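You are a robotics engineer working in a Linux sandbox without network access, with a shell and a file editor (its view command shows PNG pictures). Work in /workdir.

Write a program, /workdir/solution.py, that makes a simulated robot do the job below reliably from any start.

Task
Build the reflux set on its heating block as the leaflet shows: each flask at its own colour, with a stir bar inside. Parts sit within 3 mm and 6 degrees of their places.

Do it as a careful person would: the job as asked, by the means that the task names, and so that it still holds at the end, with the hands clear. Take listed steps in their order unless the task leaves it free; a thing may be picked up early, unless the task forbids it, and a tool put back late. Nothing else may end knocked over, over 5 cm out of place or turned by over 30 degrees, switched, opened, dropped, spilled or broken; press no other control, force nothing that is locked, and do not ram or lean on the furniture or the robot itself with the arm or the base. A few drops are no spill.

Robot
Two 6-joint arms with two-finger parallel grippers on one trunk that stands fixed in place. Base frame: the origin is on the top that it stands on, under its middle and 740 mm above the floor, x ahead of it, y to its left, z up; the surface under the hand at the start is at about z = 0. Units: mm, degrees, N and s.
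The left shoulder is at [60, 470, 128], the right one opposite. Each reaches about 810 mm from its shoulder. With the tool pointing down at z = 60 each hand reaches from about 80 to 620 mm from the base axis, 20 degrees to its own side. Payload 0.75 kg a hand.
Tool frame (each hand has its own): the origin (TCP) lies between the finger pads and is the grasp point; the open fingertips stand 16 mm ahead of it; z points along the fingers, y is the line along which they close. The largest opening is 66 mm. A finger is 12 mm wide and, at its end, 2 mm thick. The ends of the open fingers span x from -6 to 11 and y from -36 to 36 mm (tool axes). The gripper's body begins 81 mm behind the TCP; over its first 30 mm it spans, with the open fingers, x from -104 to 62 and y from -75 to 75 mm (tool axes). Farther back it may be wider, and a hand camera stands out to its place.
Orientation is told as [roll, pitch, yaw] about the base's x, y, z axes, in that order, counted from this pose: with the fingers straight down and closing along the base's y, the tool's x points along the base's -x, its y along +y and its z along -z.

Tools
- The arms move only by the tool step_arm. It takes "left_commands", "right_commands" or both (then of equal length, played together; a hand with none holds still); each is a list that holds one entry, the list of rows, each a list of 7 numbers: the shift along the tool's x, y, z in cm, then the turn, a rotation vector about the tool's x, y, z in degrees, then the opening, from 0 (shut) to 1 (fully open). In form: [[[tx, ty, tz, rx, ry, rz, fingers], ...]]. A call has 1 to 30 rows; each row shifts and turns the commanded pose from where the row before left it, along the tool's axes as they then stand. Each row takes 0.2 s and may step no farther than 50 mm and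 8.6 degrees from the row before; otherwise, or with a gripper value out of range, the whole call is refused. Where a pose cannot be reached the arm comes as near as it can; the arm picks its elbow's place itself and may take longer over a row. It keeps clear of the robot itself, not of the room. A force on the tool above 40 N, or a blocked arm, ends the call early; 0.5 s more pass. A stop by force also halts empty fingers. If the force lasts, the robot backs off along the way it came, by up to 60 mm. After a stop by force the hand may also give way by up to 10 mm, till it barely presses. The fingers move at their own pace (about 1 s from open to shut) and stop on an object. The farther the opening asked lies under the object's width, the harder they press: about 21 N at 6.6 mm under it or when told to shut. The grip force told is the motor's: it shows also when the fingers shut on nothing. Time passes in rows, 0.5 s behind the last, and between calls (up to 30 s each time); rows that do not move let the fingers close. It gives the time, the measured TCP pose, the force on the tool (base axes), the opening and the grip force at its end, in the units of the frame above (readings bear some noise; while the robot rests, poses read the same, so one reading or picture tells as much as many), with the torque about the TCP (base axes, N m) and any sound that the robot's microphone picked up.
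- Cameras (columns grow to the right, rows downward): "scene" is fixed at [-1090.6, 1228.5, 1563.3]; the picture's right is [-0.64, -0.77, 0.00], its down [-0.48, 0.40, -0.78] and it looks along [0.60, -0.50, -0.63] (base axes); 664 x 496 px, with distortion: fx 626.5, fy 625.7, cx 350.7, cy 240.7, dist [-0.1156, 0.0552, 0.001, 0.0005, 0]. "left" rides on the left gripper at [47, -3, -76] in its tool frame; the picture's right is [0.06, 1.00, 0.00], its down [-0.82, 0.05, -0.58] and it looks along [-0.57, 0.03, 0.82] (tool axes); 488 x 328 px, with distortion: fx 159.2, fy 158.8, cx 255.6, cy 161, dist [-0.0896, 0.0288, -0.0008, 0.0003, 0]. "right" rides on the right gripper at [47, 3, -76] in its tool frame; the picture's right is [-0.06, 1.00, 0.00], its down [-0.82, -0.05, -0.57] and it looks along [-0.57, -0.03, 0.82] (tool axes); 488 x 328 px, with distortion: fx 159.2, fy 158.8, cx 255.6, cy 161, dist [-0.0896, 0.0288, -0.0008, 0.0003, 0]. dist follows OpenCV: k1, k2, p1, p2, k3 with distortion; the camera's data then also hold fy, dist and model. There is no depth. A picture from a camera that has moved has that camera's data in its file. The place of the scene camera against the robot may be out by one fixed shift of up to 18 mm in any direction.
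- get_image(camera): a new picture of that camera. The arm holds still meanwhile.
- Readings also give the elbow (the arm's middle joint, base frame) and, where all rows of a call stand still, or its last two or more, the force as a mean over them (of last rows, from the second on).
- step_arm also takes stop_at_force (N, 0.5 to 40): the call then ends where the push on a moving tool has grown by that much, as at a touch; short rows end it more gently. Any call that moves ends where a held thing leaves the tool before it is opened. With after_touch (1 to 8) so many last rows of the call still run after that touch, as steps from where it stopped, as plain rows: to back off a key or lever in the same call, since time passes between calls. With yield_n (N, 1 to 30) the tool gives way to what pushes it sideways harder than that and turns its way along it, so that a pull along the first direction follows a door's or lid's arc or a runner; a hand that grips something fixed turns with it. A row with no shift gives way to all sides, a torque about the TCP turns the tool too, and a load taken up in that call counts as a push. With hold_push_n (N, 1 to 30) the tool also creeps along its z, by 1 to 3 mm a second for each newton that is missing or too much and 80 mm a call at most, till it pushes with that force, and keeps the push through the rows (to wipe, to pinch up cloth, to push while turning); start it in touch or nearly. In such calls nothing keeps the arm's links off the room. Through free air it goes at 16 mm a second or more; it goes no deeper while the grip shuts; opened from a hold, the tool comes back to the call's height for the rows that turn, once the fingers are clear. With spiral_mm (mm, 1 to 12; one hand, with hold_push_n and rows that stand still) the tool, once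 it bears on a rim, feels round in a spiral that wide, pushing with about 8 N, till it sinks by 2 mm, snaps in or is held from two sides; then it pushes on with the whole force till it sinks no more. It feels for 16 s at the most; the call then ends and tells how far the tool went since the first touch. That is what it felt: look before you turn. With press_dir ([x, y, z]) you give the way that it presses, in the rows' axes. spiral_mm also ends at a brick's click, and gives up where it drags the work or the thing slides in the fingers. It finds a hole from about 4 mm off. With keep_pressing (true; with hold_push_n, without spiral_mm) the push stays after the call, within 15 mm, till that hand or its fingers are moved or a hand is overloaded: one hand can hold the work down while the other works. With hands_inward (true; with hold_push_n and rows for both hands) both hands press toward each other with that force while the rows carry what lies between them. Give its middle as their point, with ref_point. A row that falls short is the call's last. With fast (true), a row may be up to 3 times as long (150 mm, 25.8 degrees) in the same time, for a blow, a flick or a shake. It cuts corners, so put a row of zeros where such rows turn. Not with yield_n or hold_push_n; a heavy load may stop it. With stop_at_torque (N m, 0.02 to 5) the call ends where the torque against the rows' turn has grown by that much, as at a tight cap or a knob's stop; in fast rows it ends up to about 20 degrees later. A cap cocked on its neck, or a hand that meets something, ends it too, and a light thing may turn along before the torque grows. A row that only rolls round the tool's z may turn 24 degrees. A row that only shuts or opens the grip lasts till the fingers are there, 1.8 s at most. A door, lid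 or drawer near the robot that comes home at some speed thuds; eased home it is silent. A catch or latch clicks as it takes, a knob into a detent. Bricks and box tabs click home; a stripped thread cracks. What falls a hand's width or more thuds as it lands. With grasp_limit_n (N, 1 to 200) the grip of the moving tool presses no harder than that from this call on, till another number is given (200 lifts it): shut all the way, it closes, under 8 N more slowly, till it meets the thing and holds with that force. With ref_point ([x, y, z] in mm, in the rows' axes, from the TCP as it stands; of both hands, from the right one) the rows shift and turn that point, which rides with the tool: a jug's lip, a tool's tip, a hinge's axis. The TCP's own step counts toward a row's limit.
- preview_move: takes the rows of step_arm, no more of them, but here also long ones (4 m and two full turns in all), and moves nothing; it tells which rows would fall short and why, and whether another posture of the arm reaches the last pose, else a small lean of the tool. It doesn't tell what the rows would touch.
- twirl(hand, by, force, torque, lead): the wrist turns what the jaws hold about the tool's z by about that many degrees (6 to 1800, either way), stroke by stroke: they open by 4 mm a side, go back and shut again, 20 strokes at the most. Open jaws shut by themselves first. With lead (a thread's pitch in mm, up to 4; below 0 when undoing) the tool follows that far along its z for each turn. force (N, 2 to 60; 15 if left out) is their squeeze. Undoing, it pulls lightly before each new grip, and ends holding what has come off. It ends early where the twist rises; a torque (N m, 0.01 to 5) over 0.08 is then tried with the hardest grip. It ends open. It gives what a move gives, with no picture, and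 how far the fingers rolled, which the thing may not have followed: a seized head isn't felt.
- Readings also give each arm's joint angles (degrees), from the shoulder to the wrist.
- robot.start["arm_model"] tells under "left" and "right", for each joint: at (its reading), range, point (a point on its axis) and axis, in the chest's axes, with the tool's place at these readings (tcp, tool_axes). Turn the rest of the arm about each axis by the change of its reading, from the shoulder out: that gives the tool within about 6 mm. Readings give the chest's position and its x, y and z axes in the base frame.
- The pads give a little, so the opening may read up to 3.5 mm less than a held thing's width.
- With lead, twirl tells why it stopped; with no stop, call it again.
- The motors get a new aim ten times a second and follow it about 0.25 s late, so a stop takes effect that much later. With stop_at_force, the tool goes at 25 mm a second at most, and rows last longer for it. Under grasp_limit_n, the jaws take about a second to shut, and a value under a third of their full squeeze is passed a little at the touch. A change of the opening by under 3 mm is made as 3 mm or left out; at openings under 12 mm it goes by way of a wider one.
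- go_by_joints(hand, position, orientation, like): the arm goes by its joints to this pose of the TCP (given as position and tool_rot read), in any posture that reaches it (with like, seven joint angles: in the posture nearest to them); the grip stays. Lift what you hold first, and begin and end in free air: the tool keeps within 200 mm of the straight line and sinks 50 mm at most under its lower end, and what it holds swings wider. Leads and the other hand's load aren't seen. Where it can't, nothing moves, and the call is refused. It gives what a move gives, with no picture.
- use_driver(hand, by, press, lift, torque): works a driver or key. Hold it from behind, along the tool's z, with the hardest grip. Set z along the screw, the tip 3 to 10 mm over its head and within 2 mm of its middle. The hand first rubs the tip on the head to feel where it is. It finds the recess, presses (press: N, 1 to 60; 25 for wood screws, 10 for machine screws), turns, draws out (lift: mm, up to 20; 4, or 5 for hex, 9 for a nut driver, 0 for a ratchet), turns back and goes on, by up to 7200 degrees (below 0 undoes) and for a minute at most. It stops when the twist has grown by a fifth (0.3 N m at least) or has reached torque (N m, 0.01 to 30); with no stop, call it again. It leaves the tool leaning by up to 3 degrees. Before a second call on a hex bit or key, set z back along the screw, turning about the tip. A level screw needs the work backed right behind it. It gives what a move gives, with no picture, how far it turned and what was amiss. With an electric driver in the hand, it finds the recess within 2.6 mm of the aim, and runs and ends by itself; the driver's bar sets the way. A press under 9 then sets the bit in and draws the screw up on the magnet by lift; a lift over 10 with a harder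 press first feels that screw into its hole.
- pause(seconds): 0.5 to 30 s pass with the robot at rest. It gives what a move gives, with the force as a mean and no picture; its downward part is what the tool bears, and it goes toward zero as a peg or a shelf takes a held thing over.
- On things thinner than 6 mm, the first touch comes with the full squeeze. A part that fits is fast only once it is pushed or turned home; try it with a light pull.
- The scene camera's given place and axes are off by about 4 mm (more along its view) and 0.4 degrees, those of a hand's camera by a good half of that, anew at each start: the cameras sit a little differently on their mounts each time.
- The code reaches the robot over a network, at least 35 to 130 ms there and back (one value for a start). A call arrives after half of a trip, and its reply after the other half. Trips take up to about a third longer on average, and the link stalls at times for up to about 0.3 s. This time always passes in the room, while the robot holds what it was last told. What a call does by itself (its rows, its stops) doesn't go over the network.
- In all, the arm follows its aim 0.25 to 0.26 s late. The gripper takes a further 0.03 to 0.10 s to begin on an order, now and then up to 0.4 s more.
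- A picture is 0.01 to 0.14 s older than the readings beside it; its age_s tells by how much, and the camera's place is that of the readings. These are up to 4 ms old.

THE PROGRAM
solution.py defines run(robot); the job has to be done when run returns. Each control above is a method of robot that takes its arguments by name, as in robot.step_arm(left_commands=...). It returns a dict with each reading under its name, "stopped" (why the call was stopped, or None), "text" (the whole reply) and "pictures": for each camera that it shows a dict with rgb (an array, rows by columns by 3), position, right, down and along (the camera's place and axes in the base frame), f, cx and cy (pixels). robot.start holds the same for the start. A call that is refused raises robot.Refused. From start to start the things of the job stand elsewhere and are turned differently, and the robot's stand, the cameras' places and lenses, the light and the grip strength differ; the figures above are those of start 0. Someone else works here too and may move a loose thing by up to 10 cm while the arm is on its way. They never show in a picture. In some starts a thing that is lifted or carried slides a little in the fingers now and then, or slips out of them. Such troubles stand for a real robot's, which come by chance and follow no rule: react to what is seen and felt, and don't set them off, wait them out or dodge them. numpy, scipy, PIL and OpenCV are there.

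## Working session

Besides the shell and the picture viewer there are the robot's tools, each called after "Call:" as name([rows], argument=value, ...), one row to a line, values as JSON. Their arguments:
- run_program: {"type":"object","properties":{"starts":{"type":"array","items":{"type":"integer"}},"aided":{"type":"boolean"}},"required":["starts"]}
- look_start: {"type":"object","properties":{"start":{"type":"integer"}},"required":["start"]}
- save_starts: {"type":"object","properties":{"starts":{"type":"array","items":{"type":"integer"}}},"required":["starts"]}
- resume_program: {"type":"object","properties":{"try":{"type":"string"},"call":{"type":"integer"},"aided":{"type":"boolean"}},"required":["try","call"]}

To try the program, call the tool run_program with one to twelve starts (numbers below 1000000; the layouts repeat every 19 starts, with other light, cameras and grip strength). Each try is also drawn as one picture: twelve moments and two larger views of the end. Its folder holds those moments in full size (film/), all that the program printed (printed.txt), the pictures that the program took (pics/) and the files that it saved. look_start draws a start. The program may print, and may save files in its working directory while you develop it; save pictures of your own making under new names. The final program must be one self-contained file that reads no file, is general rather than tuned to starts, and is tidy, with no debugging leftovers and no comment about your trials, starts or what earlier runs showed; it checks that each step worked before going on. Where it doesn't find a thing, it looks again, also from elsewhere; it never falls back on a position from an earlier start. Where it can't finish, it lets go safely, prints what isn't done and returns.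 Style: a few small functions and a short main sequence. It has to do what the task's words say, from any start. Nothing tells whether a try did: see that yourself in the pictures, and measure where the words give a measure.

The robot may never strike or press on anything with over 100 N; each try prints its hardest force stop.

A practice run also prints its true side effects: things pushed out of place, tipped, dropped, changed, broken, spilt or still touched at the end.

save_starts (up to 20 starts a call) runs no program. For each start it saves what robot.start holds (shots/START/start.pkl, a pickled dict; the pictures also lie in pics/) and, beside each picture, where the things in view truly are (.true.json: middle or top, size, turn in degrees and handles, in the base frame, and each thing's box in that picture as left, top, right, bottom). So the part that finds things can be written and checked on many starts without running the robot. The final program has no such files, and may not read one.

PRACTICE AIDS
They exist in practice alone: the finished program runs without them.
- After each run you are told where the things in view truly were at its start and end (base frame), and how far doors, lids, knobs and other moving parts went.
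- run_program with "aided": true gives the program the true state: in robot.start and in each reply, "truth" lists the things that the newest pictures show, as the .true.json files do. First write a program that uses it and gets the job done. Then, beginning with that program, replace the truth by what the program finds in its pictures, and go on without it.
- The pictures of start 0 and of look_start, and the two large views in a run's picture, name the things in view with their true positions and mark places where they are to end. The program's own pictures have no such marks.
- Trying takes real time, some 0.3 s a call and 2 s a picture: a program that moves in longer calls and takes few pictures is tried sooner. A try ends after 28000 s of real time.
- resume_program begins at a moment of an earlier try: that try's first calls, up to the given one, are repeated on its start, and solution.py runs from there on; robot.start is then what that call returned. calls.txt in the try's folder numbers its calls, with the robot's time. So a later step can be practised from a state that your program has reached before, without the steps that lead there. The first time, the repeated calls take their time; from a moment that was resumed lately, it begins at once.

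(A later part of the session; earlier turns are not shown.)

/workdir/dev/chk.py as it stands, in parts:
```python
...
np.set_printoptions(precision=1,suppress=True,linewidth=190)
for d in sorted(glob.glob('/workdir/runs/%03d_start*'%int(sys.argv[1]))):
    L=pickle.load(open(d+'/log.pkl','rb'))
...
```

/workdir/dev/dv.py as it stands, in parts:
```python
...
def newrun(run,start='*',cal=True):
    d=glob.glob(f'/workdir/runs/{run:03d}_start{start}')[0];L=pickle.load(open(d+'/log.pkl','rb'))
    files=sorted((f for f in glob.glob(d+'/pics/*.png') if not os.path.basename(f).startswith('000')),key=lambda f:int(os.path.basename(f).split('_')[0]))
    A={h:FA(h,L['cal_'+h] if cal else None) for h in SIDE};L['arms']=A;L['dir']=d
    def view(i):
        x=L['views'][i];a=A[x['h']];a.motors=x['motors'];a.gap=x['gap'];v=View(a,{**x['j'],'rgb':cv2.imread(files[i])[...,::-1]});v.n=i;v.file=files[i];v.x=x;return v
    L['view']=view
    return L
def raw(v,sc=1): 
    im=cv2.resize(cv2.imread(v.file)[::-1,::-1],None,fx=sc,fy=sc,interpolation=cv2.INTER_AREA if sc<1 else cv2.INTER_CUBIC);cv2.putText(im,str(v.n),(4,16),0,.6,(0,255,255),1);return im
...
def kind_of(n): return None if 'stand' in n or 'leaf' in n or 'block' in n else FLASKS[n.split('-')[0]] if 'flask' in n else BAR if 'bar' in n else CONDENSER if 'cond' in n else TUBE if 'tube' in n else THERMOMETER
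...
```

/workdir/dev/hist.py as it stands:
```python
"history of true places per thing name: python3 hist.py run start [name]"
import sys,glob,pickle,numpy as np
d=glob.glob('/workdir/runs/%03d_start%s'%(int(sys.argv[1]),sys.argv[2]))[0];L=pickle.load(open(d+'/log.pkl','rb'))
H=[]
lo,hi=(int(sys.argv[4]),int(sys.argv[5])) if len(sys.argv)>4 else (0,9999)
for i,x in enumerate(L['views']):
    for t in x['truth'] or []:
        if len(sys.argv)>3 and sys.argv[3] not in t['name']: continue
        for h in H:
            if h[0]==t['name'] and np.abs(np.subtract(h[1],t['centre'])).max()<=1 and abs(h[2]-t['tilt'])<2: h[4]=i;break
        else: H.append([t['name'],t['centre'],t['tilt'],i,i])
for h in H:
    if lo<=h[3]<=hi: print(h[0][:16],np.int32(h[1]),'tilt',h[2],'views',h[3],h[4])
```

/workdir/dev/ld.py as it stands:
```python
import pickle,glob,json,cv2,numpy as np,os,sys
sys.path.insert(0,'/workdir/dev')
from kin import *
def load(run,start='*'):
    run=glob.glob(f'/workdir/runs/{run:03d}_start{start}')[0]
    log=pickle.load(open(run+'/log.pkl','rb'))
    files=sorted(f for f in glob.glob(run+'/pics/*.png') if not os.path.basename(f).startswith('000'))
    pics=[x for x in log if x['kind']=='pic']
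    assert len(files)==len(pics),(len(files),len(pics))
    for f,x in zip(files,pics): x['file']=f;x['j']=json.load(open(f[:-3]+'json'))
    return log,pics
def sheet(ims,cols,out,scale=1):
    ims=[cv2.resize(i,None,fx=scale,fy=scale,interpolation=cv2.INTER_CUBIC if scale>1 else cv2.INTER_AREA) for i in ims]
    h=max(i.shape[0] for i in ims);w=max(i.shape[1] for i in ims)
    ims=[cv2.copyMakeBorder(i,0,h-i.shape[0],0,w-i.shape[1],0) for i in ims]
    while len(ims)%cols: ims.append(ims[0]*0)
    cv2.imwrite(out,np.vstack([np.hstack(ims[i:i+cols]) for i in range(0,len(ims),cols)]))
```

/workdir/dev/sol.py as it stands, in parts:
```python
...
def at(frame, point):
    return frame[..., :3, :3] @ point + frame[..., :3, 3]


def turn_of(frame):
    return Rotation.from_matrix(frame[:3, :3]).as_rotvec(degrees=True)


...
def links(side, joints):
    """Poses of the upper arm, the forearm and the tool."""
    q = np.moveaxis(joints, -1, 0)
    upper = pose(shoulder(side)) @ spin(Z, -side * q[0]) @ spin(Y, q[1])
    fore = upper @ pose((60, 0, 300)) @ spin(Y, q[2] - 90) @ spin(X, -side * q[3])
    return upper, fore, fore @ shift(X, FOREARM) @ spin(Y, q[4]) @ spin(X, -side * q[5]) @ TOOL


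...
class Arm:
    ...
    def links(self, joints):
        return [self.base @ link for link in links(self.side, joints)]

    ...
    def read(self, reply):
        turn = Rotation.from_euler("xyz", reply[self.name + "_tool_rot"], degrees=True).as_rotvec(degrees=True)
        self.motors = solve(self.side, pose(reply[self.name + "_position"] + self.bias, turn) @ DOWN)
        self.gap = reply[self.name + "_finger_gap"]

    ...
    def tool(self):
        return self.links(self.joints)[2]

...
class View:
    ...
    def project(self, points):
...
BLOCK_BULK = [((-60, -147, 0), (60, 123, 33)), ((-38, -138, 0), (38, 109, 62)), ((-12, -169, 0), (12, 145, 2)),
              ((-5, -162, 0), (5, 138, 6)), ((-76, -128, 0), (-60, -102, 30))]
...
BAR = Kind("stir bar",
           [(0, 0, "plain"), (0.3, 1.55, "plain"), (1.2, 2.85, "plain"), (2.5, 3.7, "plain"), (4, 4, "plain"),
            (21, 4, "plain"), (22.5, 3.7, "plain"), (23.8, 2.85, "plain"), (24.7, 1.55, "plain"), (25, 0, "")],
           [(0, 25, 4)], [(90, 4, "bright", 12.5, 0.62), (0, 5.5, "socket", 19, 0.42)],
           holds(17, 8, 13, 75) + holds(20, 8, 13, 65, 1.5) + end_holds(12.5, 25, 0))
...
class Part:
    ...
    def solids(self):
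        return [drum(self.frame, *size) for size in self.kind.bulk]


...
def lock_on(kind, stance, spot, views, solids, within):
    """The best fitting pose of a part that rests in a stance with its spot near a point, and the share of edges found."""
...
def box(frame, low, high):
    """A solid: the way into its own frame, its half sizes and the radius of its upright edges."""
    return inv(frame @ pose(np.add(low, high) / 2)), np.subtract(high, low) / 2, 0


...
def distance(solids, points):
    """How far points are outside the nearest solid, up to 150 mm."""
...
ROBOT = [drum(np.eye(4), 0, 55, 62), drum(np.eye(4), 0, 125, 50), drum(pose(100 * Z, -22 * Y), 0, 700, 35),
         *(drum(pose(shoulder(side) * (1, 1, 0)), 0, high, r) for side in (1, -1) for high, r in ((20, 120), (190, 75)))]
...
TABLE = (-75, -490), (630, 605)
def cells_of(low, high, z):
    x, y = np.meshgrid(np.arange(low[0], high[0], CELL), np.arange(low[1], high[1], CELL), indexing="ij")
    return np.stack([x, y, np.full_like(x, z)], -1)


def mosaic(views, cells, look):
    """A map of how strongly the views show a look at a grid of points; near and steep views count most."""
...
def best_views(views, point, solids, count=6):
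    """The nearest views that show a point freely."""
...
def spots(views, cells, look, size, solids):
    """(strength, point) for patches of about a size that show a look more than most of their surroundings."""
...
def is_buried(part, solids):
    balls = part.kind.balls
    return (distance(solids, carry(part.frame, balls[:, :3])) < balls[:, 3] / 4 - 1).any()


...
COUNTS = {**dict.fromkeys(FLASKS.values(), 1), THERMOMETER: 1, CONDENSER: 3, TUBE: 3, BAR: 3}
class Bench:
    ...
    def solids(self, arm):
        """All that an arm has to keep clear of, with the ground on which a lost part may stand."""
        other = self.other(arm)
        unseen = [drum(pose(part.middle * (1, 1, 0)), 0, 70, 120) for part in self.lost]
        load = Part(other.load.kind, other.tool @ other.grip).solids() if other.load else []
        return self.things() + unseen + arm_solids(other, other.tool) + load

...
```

```bash
cd /workdir && grep -h -B6 -A12 "TAKEN" runs/018_start234/printed.txt | cut -c1-170; grep -h -B4 -A5 "TAKEN" runs/018_start24[03]/printed.txt | cut -c1-170; grep -B6 -A12 "left the tool" runs/018_start230/printed.txt | cut -c1-170; cd dev;  python3 hist.py 18 230 "short stir"; sed -n 1,3p ../runs/018_start230/calls.txt | cut -c1-300
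```

```text
   left [-0.86  2.34  2.75  0.  ]
   inspect 0.59 foot [-1.29  2.45 -0.44] tilt 0.8
926 condenser right [ 310.17 -228.81   68.47] view 175 call 570
   measure 0.53 moved [-0.11  0.35  0.3 ]
   grasp 0.3 w 28/54 lean 45 [ 0.17 -0.68 -0.71] view 177
   last 0.42 err [-0.04 -0.13  0.15] [ 0.11  0.06 -0.09] gap 26.8
   grip1 0.20 [-0.15  0.07  0.08] -0.1 slid 0.77 [ 9.99 -0.55  8.54] -0.5 TAKEN
   place 0.2 [ 0.7   0.01 -0.71] [ 83.  21.  72. -44.  83.  87.] view 179
   host 0.52 moved [ 0.5   0.7  -0.22] side 0.77 off [-0.29 -0.62 -0.01] from [-130.02  175.47    8.84]
   grip2 0.29 [ 1.37 -0.15  1.42] -1.6 slid 0.62 [-1.71 -0.57 26.56] -13.6 TAKEN
   place 0.1 [ 0.51  0.1  -0.86] [ 77.  19.  65. -28.  83.  68.] view 184
   host 0.60 moved [ 0.51  0.5  -0.25] side 0.81 off [ 0.84 -0.61  0.17] from [  17.92  189.51 -110.48]
   grip2 0.44 [ 1.51 -0.9  -1.48] 0.1 slid 0.45 [-10.72  -0.54   6.89] -5.0
   left [2.25 1.27 2.05 0.  ]
   inspect 0.63 foot [2.   0.25 0.02] tilt 0.4
1022 guard tube right [ 393.19 -285.6    34.56] view 193 call 632
   measure 0.56 moved [ 0.21  1.11 -0.13]
   grasp 0.6 w 22/48 lean 55 [-0.4   0.72 -0.57] view 195
   last 0.63 err [ 0.67  0.53 -0.5 ] [-0.27  0.    0.44] gap 20.7
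   grip1 0.55 [-0.15  0.24 -0.12] 0.4 slid 0.62 [-4.5   0.07  5.16] -9.6
   place 0.5 [-0.14  0.81 -0.57] [ 62.  27.  56.  39.  54. -49.] view 197
   host 0.61 moved [0.01 0.32 0.24] side 0.70 off [ 0.49  0.36 -0.1 ] from [-130.21 -165.56   48.44]
913 condenser right [ 394.81 -166.68   69.21] view 169 call 563
   measure 0.67 moved [ 0.4  -0.41  0.58]
   grasp 0.5 w 28/54 lean 45 [ 0.52 -0.49 -0.7 ] view 171
   last 0.45 err [ 0.04  0.01 -1.16] [ 0.29 -0.28 -0.11] gap 26.5
   grip1 0.38 [-2.29  0.19  1.8 ] -2.0 slid 0.73 [ 7.61 -0.36 14.36] -1.1 TAKEN
   place 0.3 [ 0.52  0.45 -0.72] [ 73.  32.  52. -26.  60.  39.] view 173
   host 0.51 moved [-0.55 -0.32 -0.24] side 0.66 off [ 0.79 -1.01 -0.09] from [-118.96  185.36   -0.17]
   grip2 0.62 [ 1.19  0.15 -7.44] 1.9
   left [ 0.42  3.2  -0.69  0.  ]
   inspect 0.69 foot [-0.01  1.58  0.22] tilt 0.2
--
776 condenser right [ 352.22 -166.68   69.18] view 153 call 481
   measure 0.66 moved [ 0.51 -0.47  0.45]
   grasp 0.5 w 28/54 lean 45 [ 0.53 -0.47 -0.7 ] view 155
   last 0.47 err [ 0.36 -0.12 -0.21] [-0.06  0.31  0.05] gap 26.4
   grip1 0.16 [-0.17  0.09  0.07] -0.1 slid 0.69 [18.52  0.03 10.68] 5.1 TAKEN
   place 0.3 [ 0.5   0.59 -0.64] [ 79.  27.  63. -30.  47.  41.] view 157
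   host 0.12 moved [-0.37 -0.3  -0.03] side 0.83 off [ 1.2  -0.49 -0.83] from [-41.11 203.14 -79.19]
   grip2 0.74 [ 0.24 -0.62  4.33] -3.8
   left [ 2.4   0.99 -0.65  0.  ]
   inspect 0.71 foot [1.68 0.03 0.19] tilt 0.1
   shade 0.35 share 0.91
626 stir bar left [111.56 284.08   4.51] view 128 call 378
   measure 0.94 moved [-0.63  0.94 -0.57]
   grasp 8.3 w 8/34 lean 95 [-0.22  0.06 -0.97] view 130
   last 0.88 err [ 0.12 -0.18  0.52] [ 0.3   0.16 -0.12] gap 6.5
   place 2.6 [ 0.94 -0.34  0.09] [  82.   22.  121. -116.   78.  147.] view 131
!! 662.0 stopped in row 3 (left hand): the held thing left the tool; the commanded pose is now the measured one []
   shade 0.62 share 0.98
   shade 0.71 share 0.80
   shade 0.67 share 0.77
   shade 0.74 share 0.80
   shade 0.74 share 0.71
Trying again, since the stir bar is not seen in the flask.
  gone thermometer [385.44 -81.17   7.78]
  loose thermometer [371.74 -80.19   7.57] 77 0.66
  loose stir bar [418.36 -65.     3.05] 91 0.81
822 stir bar right [418.36 -65.     3.05] view 185 call 509
   measure 0.96 moved [-0.84  0.01  0.97]
   grasp 26.7 w 8/22 lean 115 [ 0.41 -0.01 -0.91] view 187
short stir bar [113 282   4] tilt 90 views 0 130
short stir bar [155 121   4] tilt 90 views 0 110
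short stir bar [258 390  18] tilt 0 views 6 120
short stir bar [308 181 158] tilt 0 views 111 111
short stir bar [310 181 160] tilt 1 views 112 112
short stir bar [308 180 156] tilt 0 views 113 115
short stir bar [308 180 124] tilt 2 views 116 116
short stir bar [306 178  54] tilt 90 views 117 288
short stir bar [310 114 152] tilt 2 views 121 121
short stir bar [309 112 157] tilt 2 views 122 125
short stir bar [309 113 155] tilt 2 views 123 123
short stir bar [309 113 124] tilt 2 views 126 126
short stir bar [308 112  63] tilt 0 views 127 277
short stir bar [313  44 155] tilt 2 views 131 131
short stir bar [414 -73   4] tilt 90 views 132 187
short stir bar [ 455 -317    4] tilt 90 views 188 190
short stir bar [305  45 153] tilt 179 views 191 191
short stir bar [309  47 157] tilt 180 views 192 192
short stir bar [307  45 157] tilt 180 views 193 195
short stir bar [308  43 125] tilt 179 views 196 196
short stir bar [312  42  54] tilt 90 views 197 245
short stir bar [313  44  54] tilt 90 views 246 288
1 0.8 s go_by_joints
2 1.6 s go_by_joints
3 4.9 s step_arm
```

```bash
cd /workdir/dev && cat > slides.py <<'EOF'
"true drop of the load in the fingers, per carry (against the belief at the pick)"
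from dv import *
import sys
KN={k.name:k for k in COUNTS}
def offset(L):
    B=L['block']
    for t in L['views'][-1]['truth']+[t for x in L['views'] for t in x['truth'] or []]:
        if 'thermo' in t['name'] and t['centre'][2]==69: return at(B,(0,-120,68))-t['centre']
    return B[:3,3]-(np.round((B[0,3]-8)/50)*50+8,np.round((B[1,3]-13)/50)*50+13,0)
for run in map(int,sys.argv[1:]):
  for d in sorted(glob.glob('/workdir/runs/%03d_start*'%run)):
    s=d.split('start')[1];L=newrun(run,s);off=offset(L);C=[];cur=None
    for i,x in enumerate(L['views']):
        if not x['load']:
            if cur and x['h']==cur['h']: cur=None
            continue
        a=L['arms'][x['h']];a.motors=x['motors'];k=KN[x['load']]
        if cur is None or cur['k'] is not k: cur=dict(h=x['h'],k=k,g=x['grip'],e=[],i=i);C.append(cur)
        c=at(a.tool@cur['g'],k.middle)-off;ts=[t for t in x['truth'] if kind_of(t['name']) is k]
        if ts: t=min(ts,key=lambda t:norm(t['centre']-c));cur['e'].append((t['centre']-c)[2])
    print(s,' '.join(c['k'].name[:2]+('%.0f'%np.median(c['e'][:4]) if np.abs(c['e'][:4]).max()<2.5 else str(np.int32(np.rint(c['e'])))) for c in C if c['e']).replace('-0','0'))
EOF
python3 slides.py 18 17 16
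```

```text
228 re1 bl0 gr1 st0 st0 st-1 th0 co0 co0 co-1 gu-2 gu[-2 -3 -2 -3 -1 -3] gu0
230 re2 bl1 gr1 st1 st-1 st1 st0 th[3 0 0 1 1 1] co0 co0 co0 gu-1 gu-1 gu0
231 re1 bl1 gr1 st-1 st-1 st-1 th1 co-1 co-1 co0 gu-1 gu-1 gu-1
234 re0 bl-2 gr1 st1 st0 st[2 2 3 3 2 3 2] th1 co1 co0 co[-34 -33 -33 -33 -33 -33 -33 -34 -34 -34] gu-1 gu-1 gu-1
235 re0 bl0 gr1 st0 st0 st1 th-1 co0 co1 co0 gu-1 gu-1 gu0
236 re0 bl0 gr-1 st-1 st-1 st-1 th0 co0 co0 co1 gu[-1 -4 -4 -4 -4 -4] gu0 gu-1
240 re-1 bl0 gr-1 st0 st-2 st-1 th-2 co0 co[-10  -9 -10 -10 -12 -10] co-1 gu-1 gu-1 gu[ 0  0 -2 -3 -2 -3]
241 re2 bl0 gr-1 st0 st1 st-1 th0 co1 co-1 co-1 gu0 gu1 gu-2
243 re1 bl0 gr0 st-1 st0 st-1 th[-1 -1 -1 -5 -5 -5 -4 -4] co[-24 -24 -23 -24 -26 -24] co-1 co0 gu-2 gu1 gu-1
244 re1 bl1 gr1 st-1 st0
245 re0 bl0 gr1 st-2 st0 st0 th-1 co1 co0 co0 gu-1 gu0 gu-1
246 re1 bl0 gr1 st0 st0 st0 th-1 co0 co1 co1 gu1 gu-1 gu-1
215 re1 bl1 gr1 st1 st0 st0 th0 co0 co1 co0 gu-1 gu-2 gu[ 0 -3 -3 -3]
216 re1 bl1 gr0 st0 st0 st1 th0 co1 co-1 co0 gu0 gu-1 gu-2
217 re0 bl1 gr1 st-2 st-1 st-1 th0 co1 co0
219 re1 bl0 gr[2 2 3 2] st0 st1 st0 th0 co1 co1 co0 gu0 gu2 gu0
220 re2 bl1 gr0 st1 st0 st-1 th0 co-1 co0 co1 gu-1 gu0 gu-1
221 re1 bl1 gr0 st0 st-1 st0 th0 co0 co0 co0 gu-1 gu[3 4 3 3] gu0
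222 re1 bl0 gr0 st-1 st-1 st-1 th0 co-1 co1 co0 gu-1 gu0 gu[-2 -3 -3 -2]
223 re0 bl1 gr1 st0 st1 st0 th0 co1 co0 co1 gu0 gu-1 gu0
224 re1 bl0 gr0 st0 st-1 st-1 th0 co1 co0 co0 gu0 gu1 gu1
225 re1 bl2 gr1 st0 st2 st0 st0
226 re0 bl0 gr1 st-1 st1 st-1 th0 co[-33 -32 -35 -28 -28 -28 -28 -28 -28 -28 -28 -28 -28 -28 -28 -29 -30 -29 -30]
227 re2 bl1 gr1 st0 st1 st0 th-1 co1 co0 co0 gu0 gu1 gu-1
209 re0 bl-1 gr0 st0 st0 st0 th1 co0 co1 co0 gu-1 gu-1 gu-1
210 re0 bl0 gr1 st1 st0 st-1 th0 co-1 co0 co0 gu-1 gu-1 gu[-2 -2 -5 -5] gu-1
211 re0 bl0 gr-1 st0 st0 st-1 th0 co0 co0 co0 gu0 gu0 gu-1
213 re1 bl0 gr1 st1 st1 st2 th0 co0 co0 co2 gu0 gu0 gu0 gu0
```

```bash
cd /workdir/dev && cat > t.py <<'EOF'
from dv import *
ims=[]
for run,s,i in((18,234,177),(18,243,155),(18,240,171),(17,226,250),(18,234,161),(18,228,150)):
    L=newrun(run,s)
    while L['views'][i+1]['load']!='condenser': i+=1
    t0,t1=L['views'][i]['t'],L['views'][i+1]['t'];print(s,i,[ (t['centre'],t['tilt']) for k in (i,i+1) for t in L['views'][k]['truth'] if 'condenser stand' in t['name']])
    a=L['arms'][L['views'][i]['h']];M=[m for m in L['moves'] if t0<m[1]<=t1][:8];P=None
    for m in M[2:]:
        a.motors=m[4];T=a.tool;c=links(a.side,m[3]+a.offset)[2]
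        if P is None: P=T
        print('   t %.1f n%d'%(m[1],m[2]),'tool',(T-P)[:3,3].round(1),'turn',turn_of(T@inv(P)).round(1),'F',m[6],'gap',m[7])
    if s in(234,243) and len(ims)<4: ims+=[raw(L['view'](k)) for k in(i,i+1)]
cv2.imwrite('/workdir/v/m.png',np.vstack([np.hstack(ims[:2]),np.hstack(ims[2:4])]))
EOF
python3 t.py
```

```text
234 177 [([314.0, -224.0, 15.0], 0), ([314.0, -224.0, 15.0], 0)]
   t 942.8 n2 tool [0. 0. 0.] turn [-0. -0. -0.] F [3.8, 9.8, -2.2] gap 53.8
   t 944.4 n1 tool [ 0.7 -0.8 -0.1] turn [-0.  -0.3 -0.1] F [3.4, 8.0, -0.3] gap 26.8
   t 946.4 n5 tool [ 1.6  0.1 34.7] turn [-0.1 -0.4 -0.1] F [-0.8, -0.5, -4.9] gap 28.3
243 155 [([340.0, -227.0, 15.0], 0), ([340.0, -227.0, 15.0], 0)]
   t 792.1 n2 tool [0. 0. 0.] turn [-0.  0.  0.] F [0.0, 2.4, 2.8] gap 54.1
   t 793.5 n2 tool [ 0.5 -0.7 -0.6] turn [-0.1 -0.1  0.1] F [1.1, 2.7, 3.2] gap 54.1
   t 795.0 n1 tool [ 1.4 -1.4 -1.2] turn [ 0. -0. -0.] F [0.8, 4.8, 2.7] gap 26.4
   t 797.2 n6 tool [ 1.6 -1.  32.4] turn [-0.1  0.1  0.2] F [-0.3, -0.1, -6.3] gap 26.4
240 171 [([389.0, -167.0, 15.0], 0), ([389.0, -167.0, 15.0], 0)]
   t 935.7 n2 tool [0. 0. 0.] turn [-0.  0.  0.] F [0.6, 1.7, 2.4] gap 53.6
   t 937.3 n1 tool [ 0.1 -0.9 -0.4] turn [-0.2  0.1 -0.1] F [-3.6, -2.3, 4.1] gap 26.5
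   t 939.5 n6 tool [-0.2 -1.4 32.1] turn [-0.2  0.2 -0.1] F [-1.3, 0.3, -6.3] gap 26.6
226 250 [([274.0, -264.0, 15.0], 0)]
   t 1153.0 n2 tool [0. 0. 0.] turn [-0. -0.  0.] F [2.1, 6.5, -1.8] gap 54.0
   t 1154.4 n2 tool [ 0.2 -0.2 -0. ] turn [ 0.  0. -0.] F [2.3, 6.6, -0.2] gap 54.0
   t 1156.1 n1 tool [ 0.4 -0.5  0.1] turn [ 0.  -0.1 -0.1] F [2.5, 6.5, -0.5] gap 26.4
   t 1158.1 n5 tool [ 0.4  0.6 34.4] turn [ 0.3 -0.1 -0.1] F [-0.5, -0.9, -5.3] gap 26.4
   t 1161.3 n10 tool [-35.9 167.3 213.5] turn [ 0.4  0.4 59.6] F [-1.0, -14.0, -8.1] gap 26.5
   t 1163.6 n6 tool [-64.6 332.1 126.9] turn [-0.8 -0.3 99.9] F [-0.7, -20.8, -6.7] gap 26.5
234 164 [([314.0, -224.0, 15.0], 0), ([314.0, -224.0, 15.0], 0)]
   t 872.3 n2 tool [0. 0. 0.] turn [-0.  0.  0.] F [1.5, 0.1, 3.4] gap 53.6
   t 873.9 n1 tool [-0.2  0.3 -0.9] turn [ 0.2  0.1 -0. ] F [1.6, -1.4, 2.1] gap 26.8
   t 875.9 n5 tool [ 0.5  0.2 35.6] turn [-0.1 -0.3  0.2] F [-0.2, -0.5, -5.3] gap 26.8
228 150 [([382.0, -255.0, 15.0], 0)]
```

View /workdir/v/m.png

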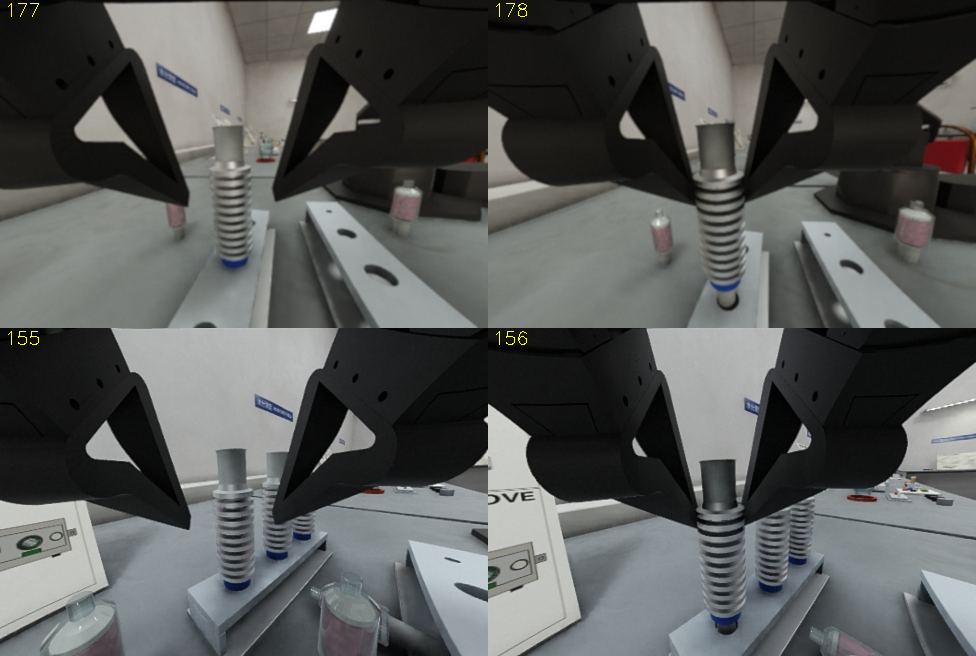

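```bash
cd /workdir/dev && cat > t.py <<'EOF'
from dv import *
L=newrun(18,244);B=L['block'];off=B[:3,3]-(308,113,0);P=np.array([293,84,67])+off;R=[]
for i in range(217,270):
    v=L['view'](i);u=v.project(P[None])[0]
    if 15<u[0]<473 and 15<u[1]<313 and v.clear[int(u[1]),int(u[0])]: R.append((norm(v.camera[:3,3]-P),i,u,v))
R.sort(key=lambda r:r[0]);ims=[]
for d,i,u,v in R[:15]:
    im=cv2.getRectSubPix(cv2.imread(v.file),(70,70),tuple(map(float,u)));im=cv2.resize(im,None,fx=4,fy=4,interpolation=cv2.INTER_CUBIC)[::-1,::-1].copy();cv2.putText(im,'%d %.0f'%(i,d),(4,16),0,.6,(0,0,255),2);ims.append(im)
while len(ims)%5: ims.append(ims[0]*0)
cv2.imwrite('/workdir/v/m.png',np.vstack([np.hstack(ims[k:k+5]) for k in range(0,len(ims),5)]))
EOF
python3 t.py
```

```text
(no output)
```

View /workdir/v/m.png

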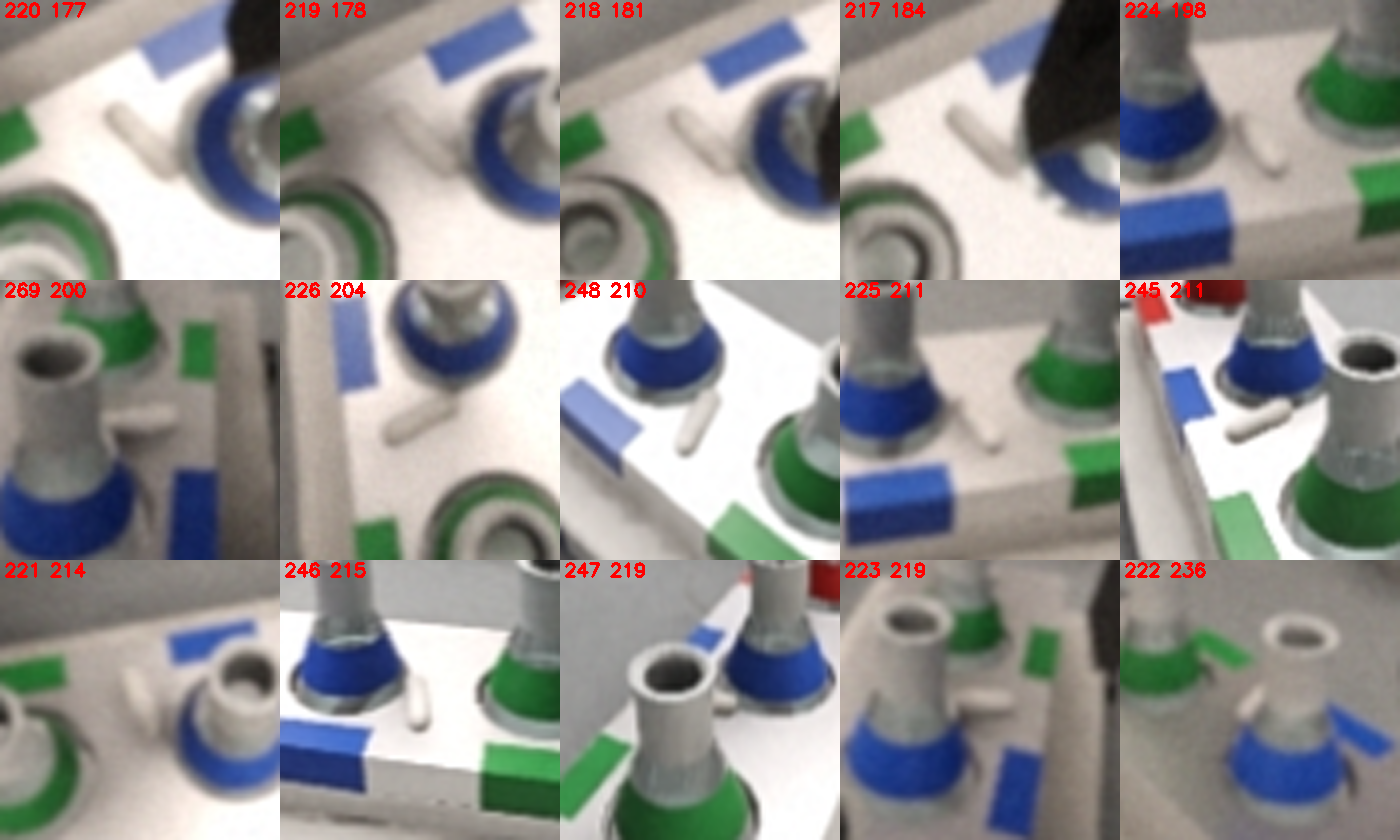

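```bash
cd /workdir; cd dev; cat > t.py <<'EOF'
from dv import *
L=newrun(18,244);B=L['block'];off=B[:3,3]-(308,113,0);P=np.array([293,84,67])+off
KN={k.name:k for k in COUNTS}
BULK=[((-60, -147, 0), (60, 123, 32.3)), ((-38, -138, 0), (38, -102, 58)), ((-38, -102, 0), (38, 109, 62))]+BLOCK_BULK[2:]
FX=ROBOT+[box(B,*c) for c in BULK]+L['fixtures'][-7:]
S=FX+[s for n,f in L['built']+L['loose'] for s in Part(KN[n],f).solids()]
def ground(solids,points):
    boxes=[(s,s[1][2]-s[0][2,3]) for s in solids if s[2]==0]
    return np.max([top*(distance([s],points*(1,1,0)+(top-.5)*Z)<0) for s,top in boxes if 0<top<70],axis=0)
print([round(s[1][2]-s[0][2,3]) for s in FX if s[2]==0])
for lo,hi in((222,266),(266,314),(314,360),(360,406)):
  V=[L['view'](i) for i in range(lo,hi)]
  cells=cells_of(*TABLE,4);g=ground(FX,cells);cells[...,2]+=g;t=time.time()
  for look in('dark','bright'):
    sp=sorted([p for p in spots(V,cells,look,8,S) if p[1][2]>5],key=lambda p:-p[0]);o=[]
    for rank,(s,p) in enumerate(sp[:25]):
        near=best_views(V,p,S)
        if len(near)<2: continue
        F,sh=lock_on(BAR,BAR.stances[0]._replace(foot=p[2]),p,near,S,8);d=norm(Part(BAR,F).middle-P)
        if sh>.5 or d<10: o.append('%d:%.2f z%.0f%s%s'%(rank,sh,p[2],' B'*bool(is_buried(Part(BAR,F),S)),' TRUE%.1f'%d if d<10 else ''))
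    print(lo,look,len(sp),[k for k,(s,p) in enumerate(sp) if norm(p-P)<14],' | '.join(o),'%.0fs'%(time.time()-t))
  if lo==222:
    c=cells_of(B[:2,3]-(90,170),B[:2,3]+(90,150),4);c[...,2]+=ground(FX,c);m=mosaic(V,c,'bright');cv2.imwrite('/workdir/v/m.png',cv2.resize(np.uint8((128+m*200).clip(0,255)),None,fx=8,fy=8,interpolation=cv2.INTER_CUBIC))
EOF
python3 t.py
```

```text
[32, 58, 62, 2, 6, 30, 566, 4, 34, 4, 14, 4, 30]
222 dark 28 [] 0:0.54 z38 | 3:0.52 z34 | 5:0.51 z18 | 7:0.52 z18 B | 10:0.60 z18 B | 11:0.61 z36 B | 13:0.59 z36 | 14:0.74 z6 B | 16:0.67 z10 8s
222 bright 66 [] 0:0.60 z36 B | 8:0.66 z34 B | 16:0.69 z6 | 17:0.61 z8 15s
266 dark 32 [31] 3:0.66 z18 B | 5:0.50 z18 B | 7:0.55 z38 B | 9:0.65 z66 B | 11:0.59 z34 B | 21:0.56 z36 B 7s
266 bright 71 [36, 54] 10:0.60 z34 | 13:0.55 z36 | 17:0.65 z66 B 15s
314 dark 26 [] 4:0.57 z18 B | 5:0.59 z18 B | 6:0.54 z34 B | 7:0.56 z36 | 21:0.62 z62 | 24:0.62 z66 B 7s
314 bright 74 [36] 6:0.55 z66 B | 8:0.73 z34 B | 13:0.57 z36 | 14:0.57 z36 | 16:0.56 z36 15s
360 dark 34 [26] 3:0.64 z10 | 7:0.56 z18 B | 8:0.54 z10 | 20:0.62 z36 B | 21:0.54 z36 | 23:0.69 z36 B | 24:0.51 z36 7s
360 bright 67 [] 0:0.54 z36 | 13:0.59 z36 | 23:0.58 z66 15s
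```

View /workdir/v/m.png

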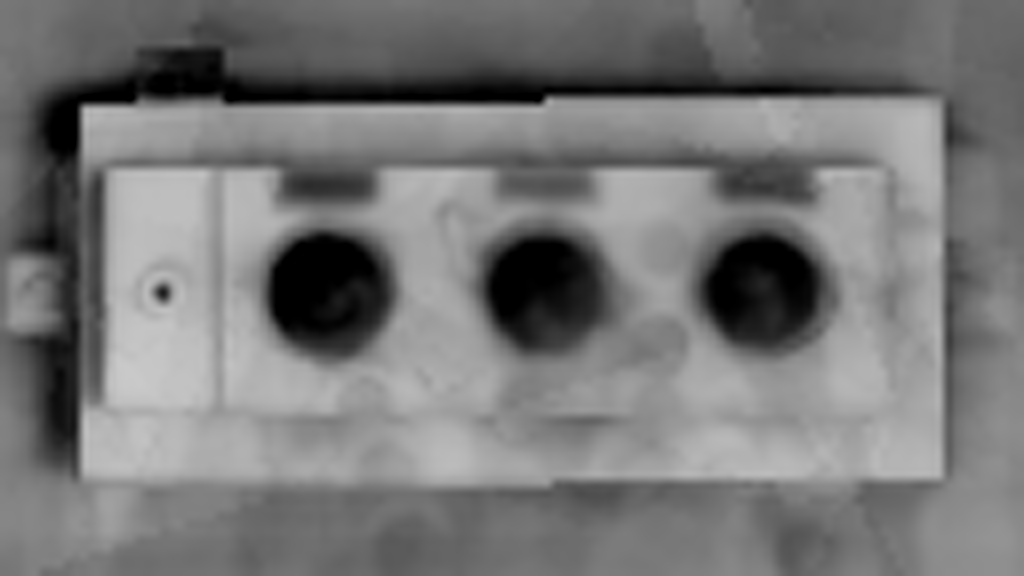

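```bash
cd /workdir/dev; cat > t.py <<'EOF'
from dv import *
for run,ss in((18,(230,244,228,236)),):
  for s in ss:
    L=newrun(run,s);prev={'left':66,'right':66};cur=None
    for m in L['moves']:
        h,t,n,aim,mot,sag,F,g=m
        if cur and h==cur[0]:
            a=L['arms'][h];a.motors=mot
            if g>12 or g<3 or len(cur[2])>8: print(s,h,'t0 %.0f'%cur[1],' '.join(cur[2]),'-> %.0fs gap %.1f'%(t-cur[1],g) if g<3 else '');cur=None
            else: cur[2].append('%.0fs:%.1f/z%.0f'%(t-cur[1],g,a.tool[2,3]))
        elif prev[h]>12 and 3<g<12: cur=(h,t,['%.1f'%g])
        prev[h]=g
EOF
python3 t.py; grep -n -B3 -A3 -i "left the tool" ../runs/018_start244/calls.txt | head; ls ../runs/018_start244
```

```text
230 left t0 524 6.8 2s:6.8/z53 4s:6.8/z131 8s:6.8/z203 9s:6.8/z163 12s:6.8/z165 15s:6.8/z160 22s:6.8/z144 23s:6.8/z141 
230 left t0 586 6.8 2s:6.8/z72 4s:6.8/z186 6s:6.8/z171 10s:6.8/z191 11s:6.8/z175 14s:6.8/z174 21s:6.8/z160 22s:6.8/z155 
230 left t0 649 6.5 2s:6.5/z53 4s:6.5/z132 9s:6.0/z195 11s:6.0/z158 -> 13s gap 0.0
230 right t0 855 6.8 2s:6.8/z49 5s:6.8/z272 8s:6.8/z63 9s:6.8/z28 10s:6.8/z23 12s:6.8/z19 13s:6.8/z19 14s:6.8/z19 
230 right t0 895 6.8 2s:6.8/z51 4s:6.6/z211 10s:6.6/z163 13s:6.6/z166 15s:6.6/z166 22s:6.6/z150 23s:6.6/z143 25s:6.6/z140 
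244 left t0 628 6.2 2s:6.2/z55 -> 4s gap 0.0
244 left t0 803 6.5 2s:6.5/z55 4s:6.4/z132 9s:6.4/z167 12s:6.4/z161 15s:6.4/z165 21s:6.4/z148 23s:6.4/z147 24s:6.4/z143 
244 left t0 878 6.6 2s:6.6/z54 8s:6.6/z297 14s:6.4/z155 16s:6.5/z189 18s:6.6/z159 20s:6.6/z158 27s:6.6/z143 29s:6.6/z138 
244 left t0 953 6.5 2s:6.5/z52 4s:6.5/z200 -> 9s gap 0.0
228 left t0 511 6.6 2s:6.6/z52 4s:6.6/z187 8s:6.6/z162 11s:6.6/z164 14s:6.6/z162 21s:6.6/z146 23s:6.6/z142 24s:6.6/z139 
228 left t0 580 6.6 2s:6.6/z53 4s:6.6/z94 9s:6.6/z247 10s:6.6/z162 12s:6.6/z187 15s:6.6/z162 16s:6.6/z161 24s:6.6/z149 
228 left t0 658 6.6 2s:6.6/z55 8s:6.6/z324 10s:6.6/z158 12s:6.6/z159 20s:6.6/z144 21s:6.6/z138 22s:6.6/z137 24s:6.6/z135 
236 left t0 512 6.7 2s:6.7/z54 4s:6.7/z133 10s:6.7/z163 13s:6.7/z163 16s:6.7/z166 23s:6.7/z149 25s:6.7/z147 26s:6.7/z143 
236 left t0 588 6.4 2s:6.4/z53 4s:6.4/z185 9s:6.4/z160 12s:6.4/z166 14s:6.4/z164 23s:6.4/z146 24s:6.4/z141 26s:6.4/z140 
236 left t0 668 6.7 2s:6.7/z53 4s:6.7/z131 9s:6.7/z202 10s:6.7/z162 12s:6.7/z189 15s:6.7/z163 17s:6.7/z162 25s:6.7/z149 
calls.txt
film
film.png
log.pkl
pics
printed.txt
solution.py
```

```bash
cd /workdir/dev; cat > t.py <<'EOF'
from dv import *
import re
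R=[]
for run in (16,17,18):
  for d in sorted(glob.glob('/workdir/runs/%03d_start*'%run)):
    s=d.split('start')[1];L=newrun(run,s);txt=open(d+'/printed.txt').read()
    B=L['block'];off=B[:3,3]-(np.round((B[0,3]-8)/50)*50+8,np.round((B[1,3]-13)/50)*50+13,0);rows=[]
    for m in re.finditer(r'stir bar (left|right) \[(.*?)\].*?\n(?:   (?:measure|again).*\n|!!.*\n)+   grasp (\S+) w (\d+)/(\d+) lean (\d+) \[(.*?)\] view (\d+)\n   last \S+ err \[(.*?)\] \[.*?\] gap (\S+)\n((?:(?:   |!!).*\n)*)',txt):
        h,mid,cost,w,op,lean,zax,view,err,gap,rest=m.groups();i=int(view);z=float(mid.split()[2])
        if w!='8': continue
        a=L['arms'][h];t1=L['views'][i]['t'];M=[x for x in L['moves'] if x[0]==h and x[1]>t1];k=[j for j,x in enumerate(M) if x[7]<12][0];a.motors=M[k][4];T=a.tool
        tip=min(at(T,(x,0,16))[2] for x in(-5,7));ax=(T[2,3]-4)/-T[2,2]
        rows.append([float(gap),int(lean),z,T[2,2],tip,ax,'left the tool' in rest,s])
    g=max(r[0] for r in rows) if rows else 0
    R+=[[r[0]-g,g]+r[1:] for r in rows]
R=[r for r in R if r[3]<8]
R.sort(key=lambda r:r[6]);print(len(R))
for r in R: print('%.1f/%.1f L%d zz%.2f tip%.1f bite%.1f %s'%(r[0],r[1],r[2],r[4],r[5],r[6],'LOST '+r[8] if r[7] else ''),end=' | ')
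EOF
python3 t.py
```

```text
79
0.0/6.5 L85 zz-1.00 tip-0.5 bite11.9  | 0.0/6.7 L75 zz-0.97 tip-1.2 bite11.9  | 0.0/6.5 L85 zz-1.00 tip-0.5 bite11.9  | 0.0/6.5 L85 zz-1.00 tip-0.5 bite12.0  | -0.3/6.7 L85 zz-1.00 tip-0.3 bite12.0  | 0.0/6.5 L85 zz-1.00 tip-0.5 bite12.2  | 0.0/6.6 L85 zz-1.00 tip-0.2 bite12.2  | 0.0/6.5 L85 zz-1.00 tip-0.2 bite12.2  | 0.0/6.5 L95 zz-1.00 tip-0.2 bite12.4  | 0.0/6.7 L85 zz-1.00 tip0.1 bite12.5  | 0.0/6.5 L85 zz-0.99 tip0.1 bite12.6  | 0.0/6.6 L85 zz-1.00 tip0.2 bite12.6  | 0.0/6.5 L85 zz-1.00 tip0.2 bite12.7  | 0.0/6.5 L95 zz-1.00 tip0.2 bite12.7  | 0.0/6.6 L85 zz-1.00 tip0.4 bite12.8  | 0.0/6.4 L75 zz-0.97 tip-0.4 bite12.8  | 0.0/6.6 L75 zz-0.96 tip-0.4 bite12.8  | 0.0/6.6 L85 zz-1.00 tip0.4 bite12.8  | 0.0/6.5 L85 zz-1.00 tip0.4 bite12.8  | 0.0/6.6 L95 zz-1.00 tip0.3 bite12.8  | -0.4/6.6 L85 zz-1.00 tip0.3 bite12.8  | 0.0/6.8 L85 zz-0.99 tip0.4 bite12.9  | 0.0/6.5 L95 zz-1.00 tip0.3 bite12.9  | 0.0/6.5 L75 zz-0.96 tip-0.2 bite13.0  | 0.0/6.8 L85 zz-1.00 tip0.6 bite13.0  | 0.0/6.5 L85 zz-1.00 tip0.6 bite13.1  | 0.0/6.7 L85 zz-1.00 tip0.6 bite13.1  | 0.0/6.6 L75 zz-0.96 tip-0.0 bite13.2  | 0.0/6.5 L85 zz-1.00 tip0.8 bite13.2  | -0.3/6.7 L75 zz-0.96 tip0.0 bite13.2  | -0.1/6.6 L75 zz-0.97 tip0.1 bite13.3  | 0.0/6.7 L95 zz-1.00 tip0.7 bite13.3  | -0.3/6.7 L75 zz-0.96 tip0.1 bite13.3  | 0.0/6.6 L95 zz-1.00 tip0.8 bite13.3  | -0.3/6.6 L85 zz-1.00 tip0.9 bite13.4  | 0.0/6.5 L75 zz-0.96 tip0.2 bite13.5  | 0.0/6.5 L75 zz-0.97 tip0.4 bite13.5  | 0.0/6.5 L85 zz-1.00 tip1.1 bite13.5  | 0.0/6.5 L75 zz-0.97 tip0.4 bite13.6  | 0.0/6.6 L95 zz-1.00 tip1.0 bite13.6  | 0.0/6.4 L85 zz-0.97 tip1.2 bite13.6  | 0.0/6.5 L75 zz-0.97 tip0.4 bite13.6  | 0.0/6.7 L85 zz-1.00 tip1.2 bite13.6  | 0.0/6.7 L75 zz-0.96 tip0.4 bite13.7  | 0.0/6.8 L85 zz-1.00 tip1.3 bite13.7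  | -0.6/6.8 L85 zz-1.00 tip1.3 bite13.8  | 0.0/6.4 L95 zz-1.00 tip1.2 bite13.8  | 0.0/6.7 L75 zz-0.97 tip0.6 bite13.9  | -0.3/6.7 L85 zz-0.98 tip1.5 bite13.9  | 0.0/6.5 L75 zz-0.96 tip0.6 bite13.9  | 0.0/6.5 L65 zz-0.90 tip0.0 bite14.0  | 0.0/6.8 L75 zz-0.97 tip0.8 bite14.0  | 0.0/6.5 L105 zz-0.97 tip0.4 bite14.1  | 0.0/6.5 L85 zz-1.00 tip1.6 bite14.1  | 0.0/6.4 L85 zz-0.98 tip1.8 bite14.1  | 0.0/6.7 L85 zz-1.00 tip1.5 bite14.1  | -0.3/6.8 L75 zz-0.96 tip0.9 bite14.1  | 0.0/6.7 L75 zz-0.97 tip1.0 bite14.2  | 0.0/6.6 L95 zz-0.97 tip1.6 bite14.2  | 0.0/6.4 L55 zz-0.81 tip-0.4 bite14.2  | 0.0/6.7 L105 zz-0.97 tip0.6 bite14.3  | 0.0/6.5 L75 zz-0.96 tip1.0 bite14.3  | 0.0/6.8 L85 zz-1.00 tip2.0 bite14.4  | -0.6/6.6 L65 zz-0.90 tip0.4 bite14.4  | 0.0/6.5 L95 zz-1.00 tip1.9 bite14.5  | 0.0/6.6 L85 zz-0.97 tip2.2 bite14.5  | 0.0/6.4 L105 zz-0.97 tip0.8 bite14.5  | 0.0/6.6 L75 zz-0.96 tip1.3 bite14.6  | -0.3/6.8 L95 zz-0.97 tip2.0 bite14.6 LOST 230 | 0.0/6.6 L105 zz-0.97 tip0.9 bite14.6  | 0.0/6.4 L105 zz-0.97 tip1.1 bite14.9  | -0.4/6.6 L85 zz-0.97 tip2.7 bite15.1 LOST 244 | 0.0/6.6 L105 zz-0.95 tip1.6 bite15.3  | 0.0/6.6 L105 zz-0.94 tip1.7 bite15.5  | -0.6/6.8 L65 zz-0.91 tip1.5 bite15.6  | -0.4/6.8 L95 zz-0.97 tip3.0 bite15.6  | 0.0/6.8 L115 zz-0.91 tip1.1 bite16.0  | -0.1/6.6 L55 zz-0.81 tip1.3 bite16.3 LOST 244 | 0.0/6.5 L115 zz-0.90 tip1.9 bite17.0  | 
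```

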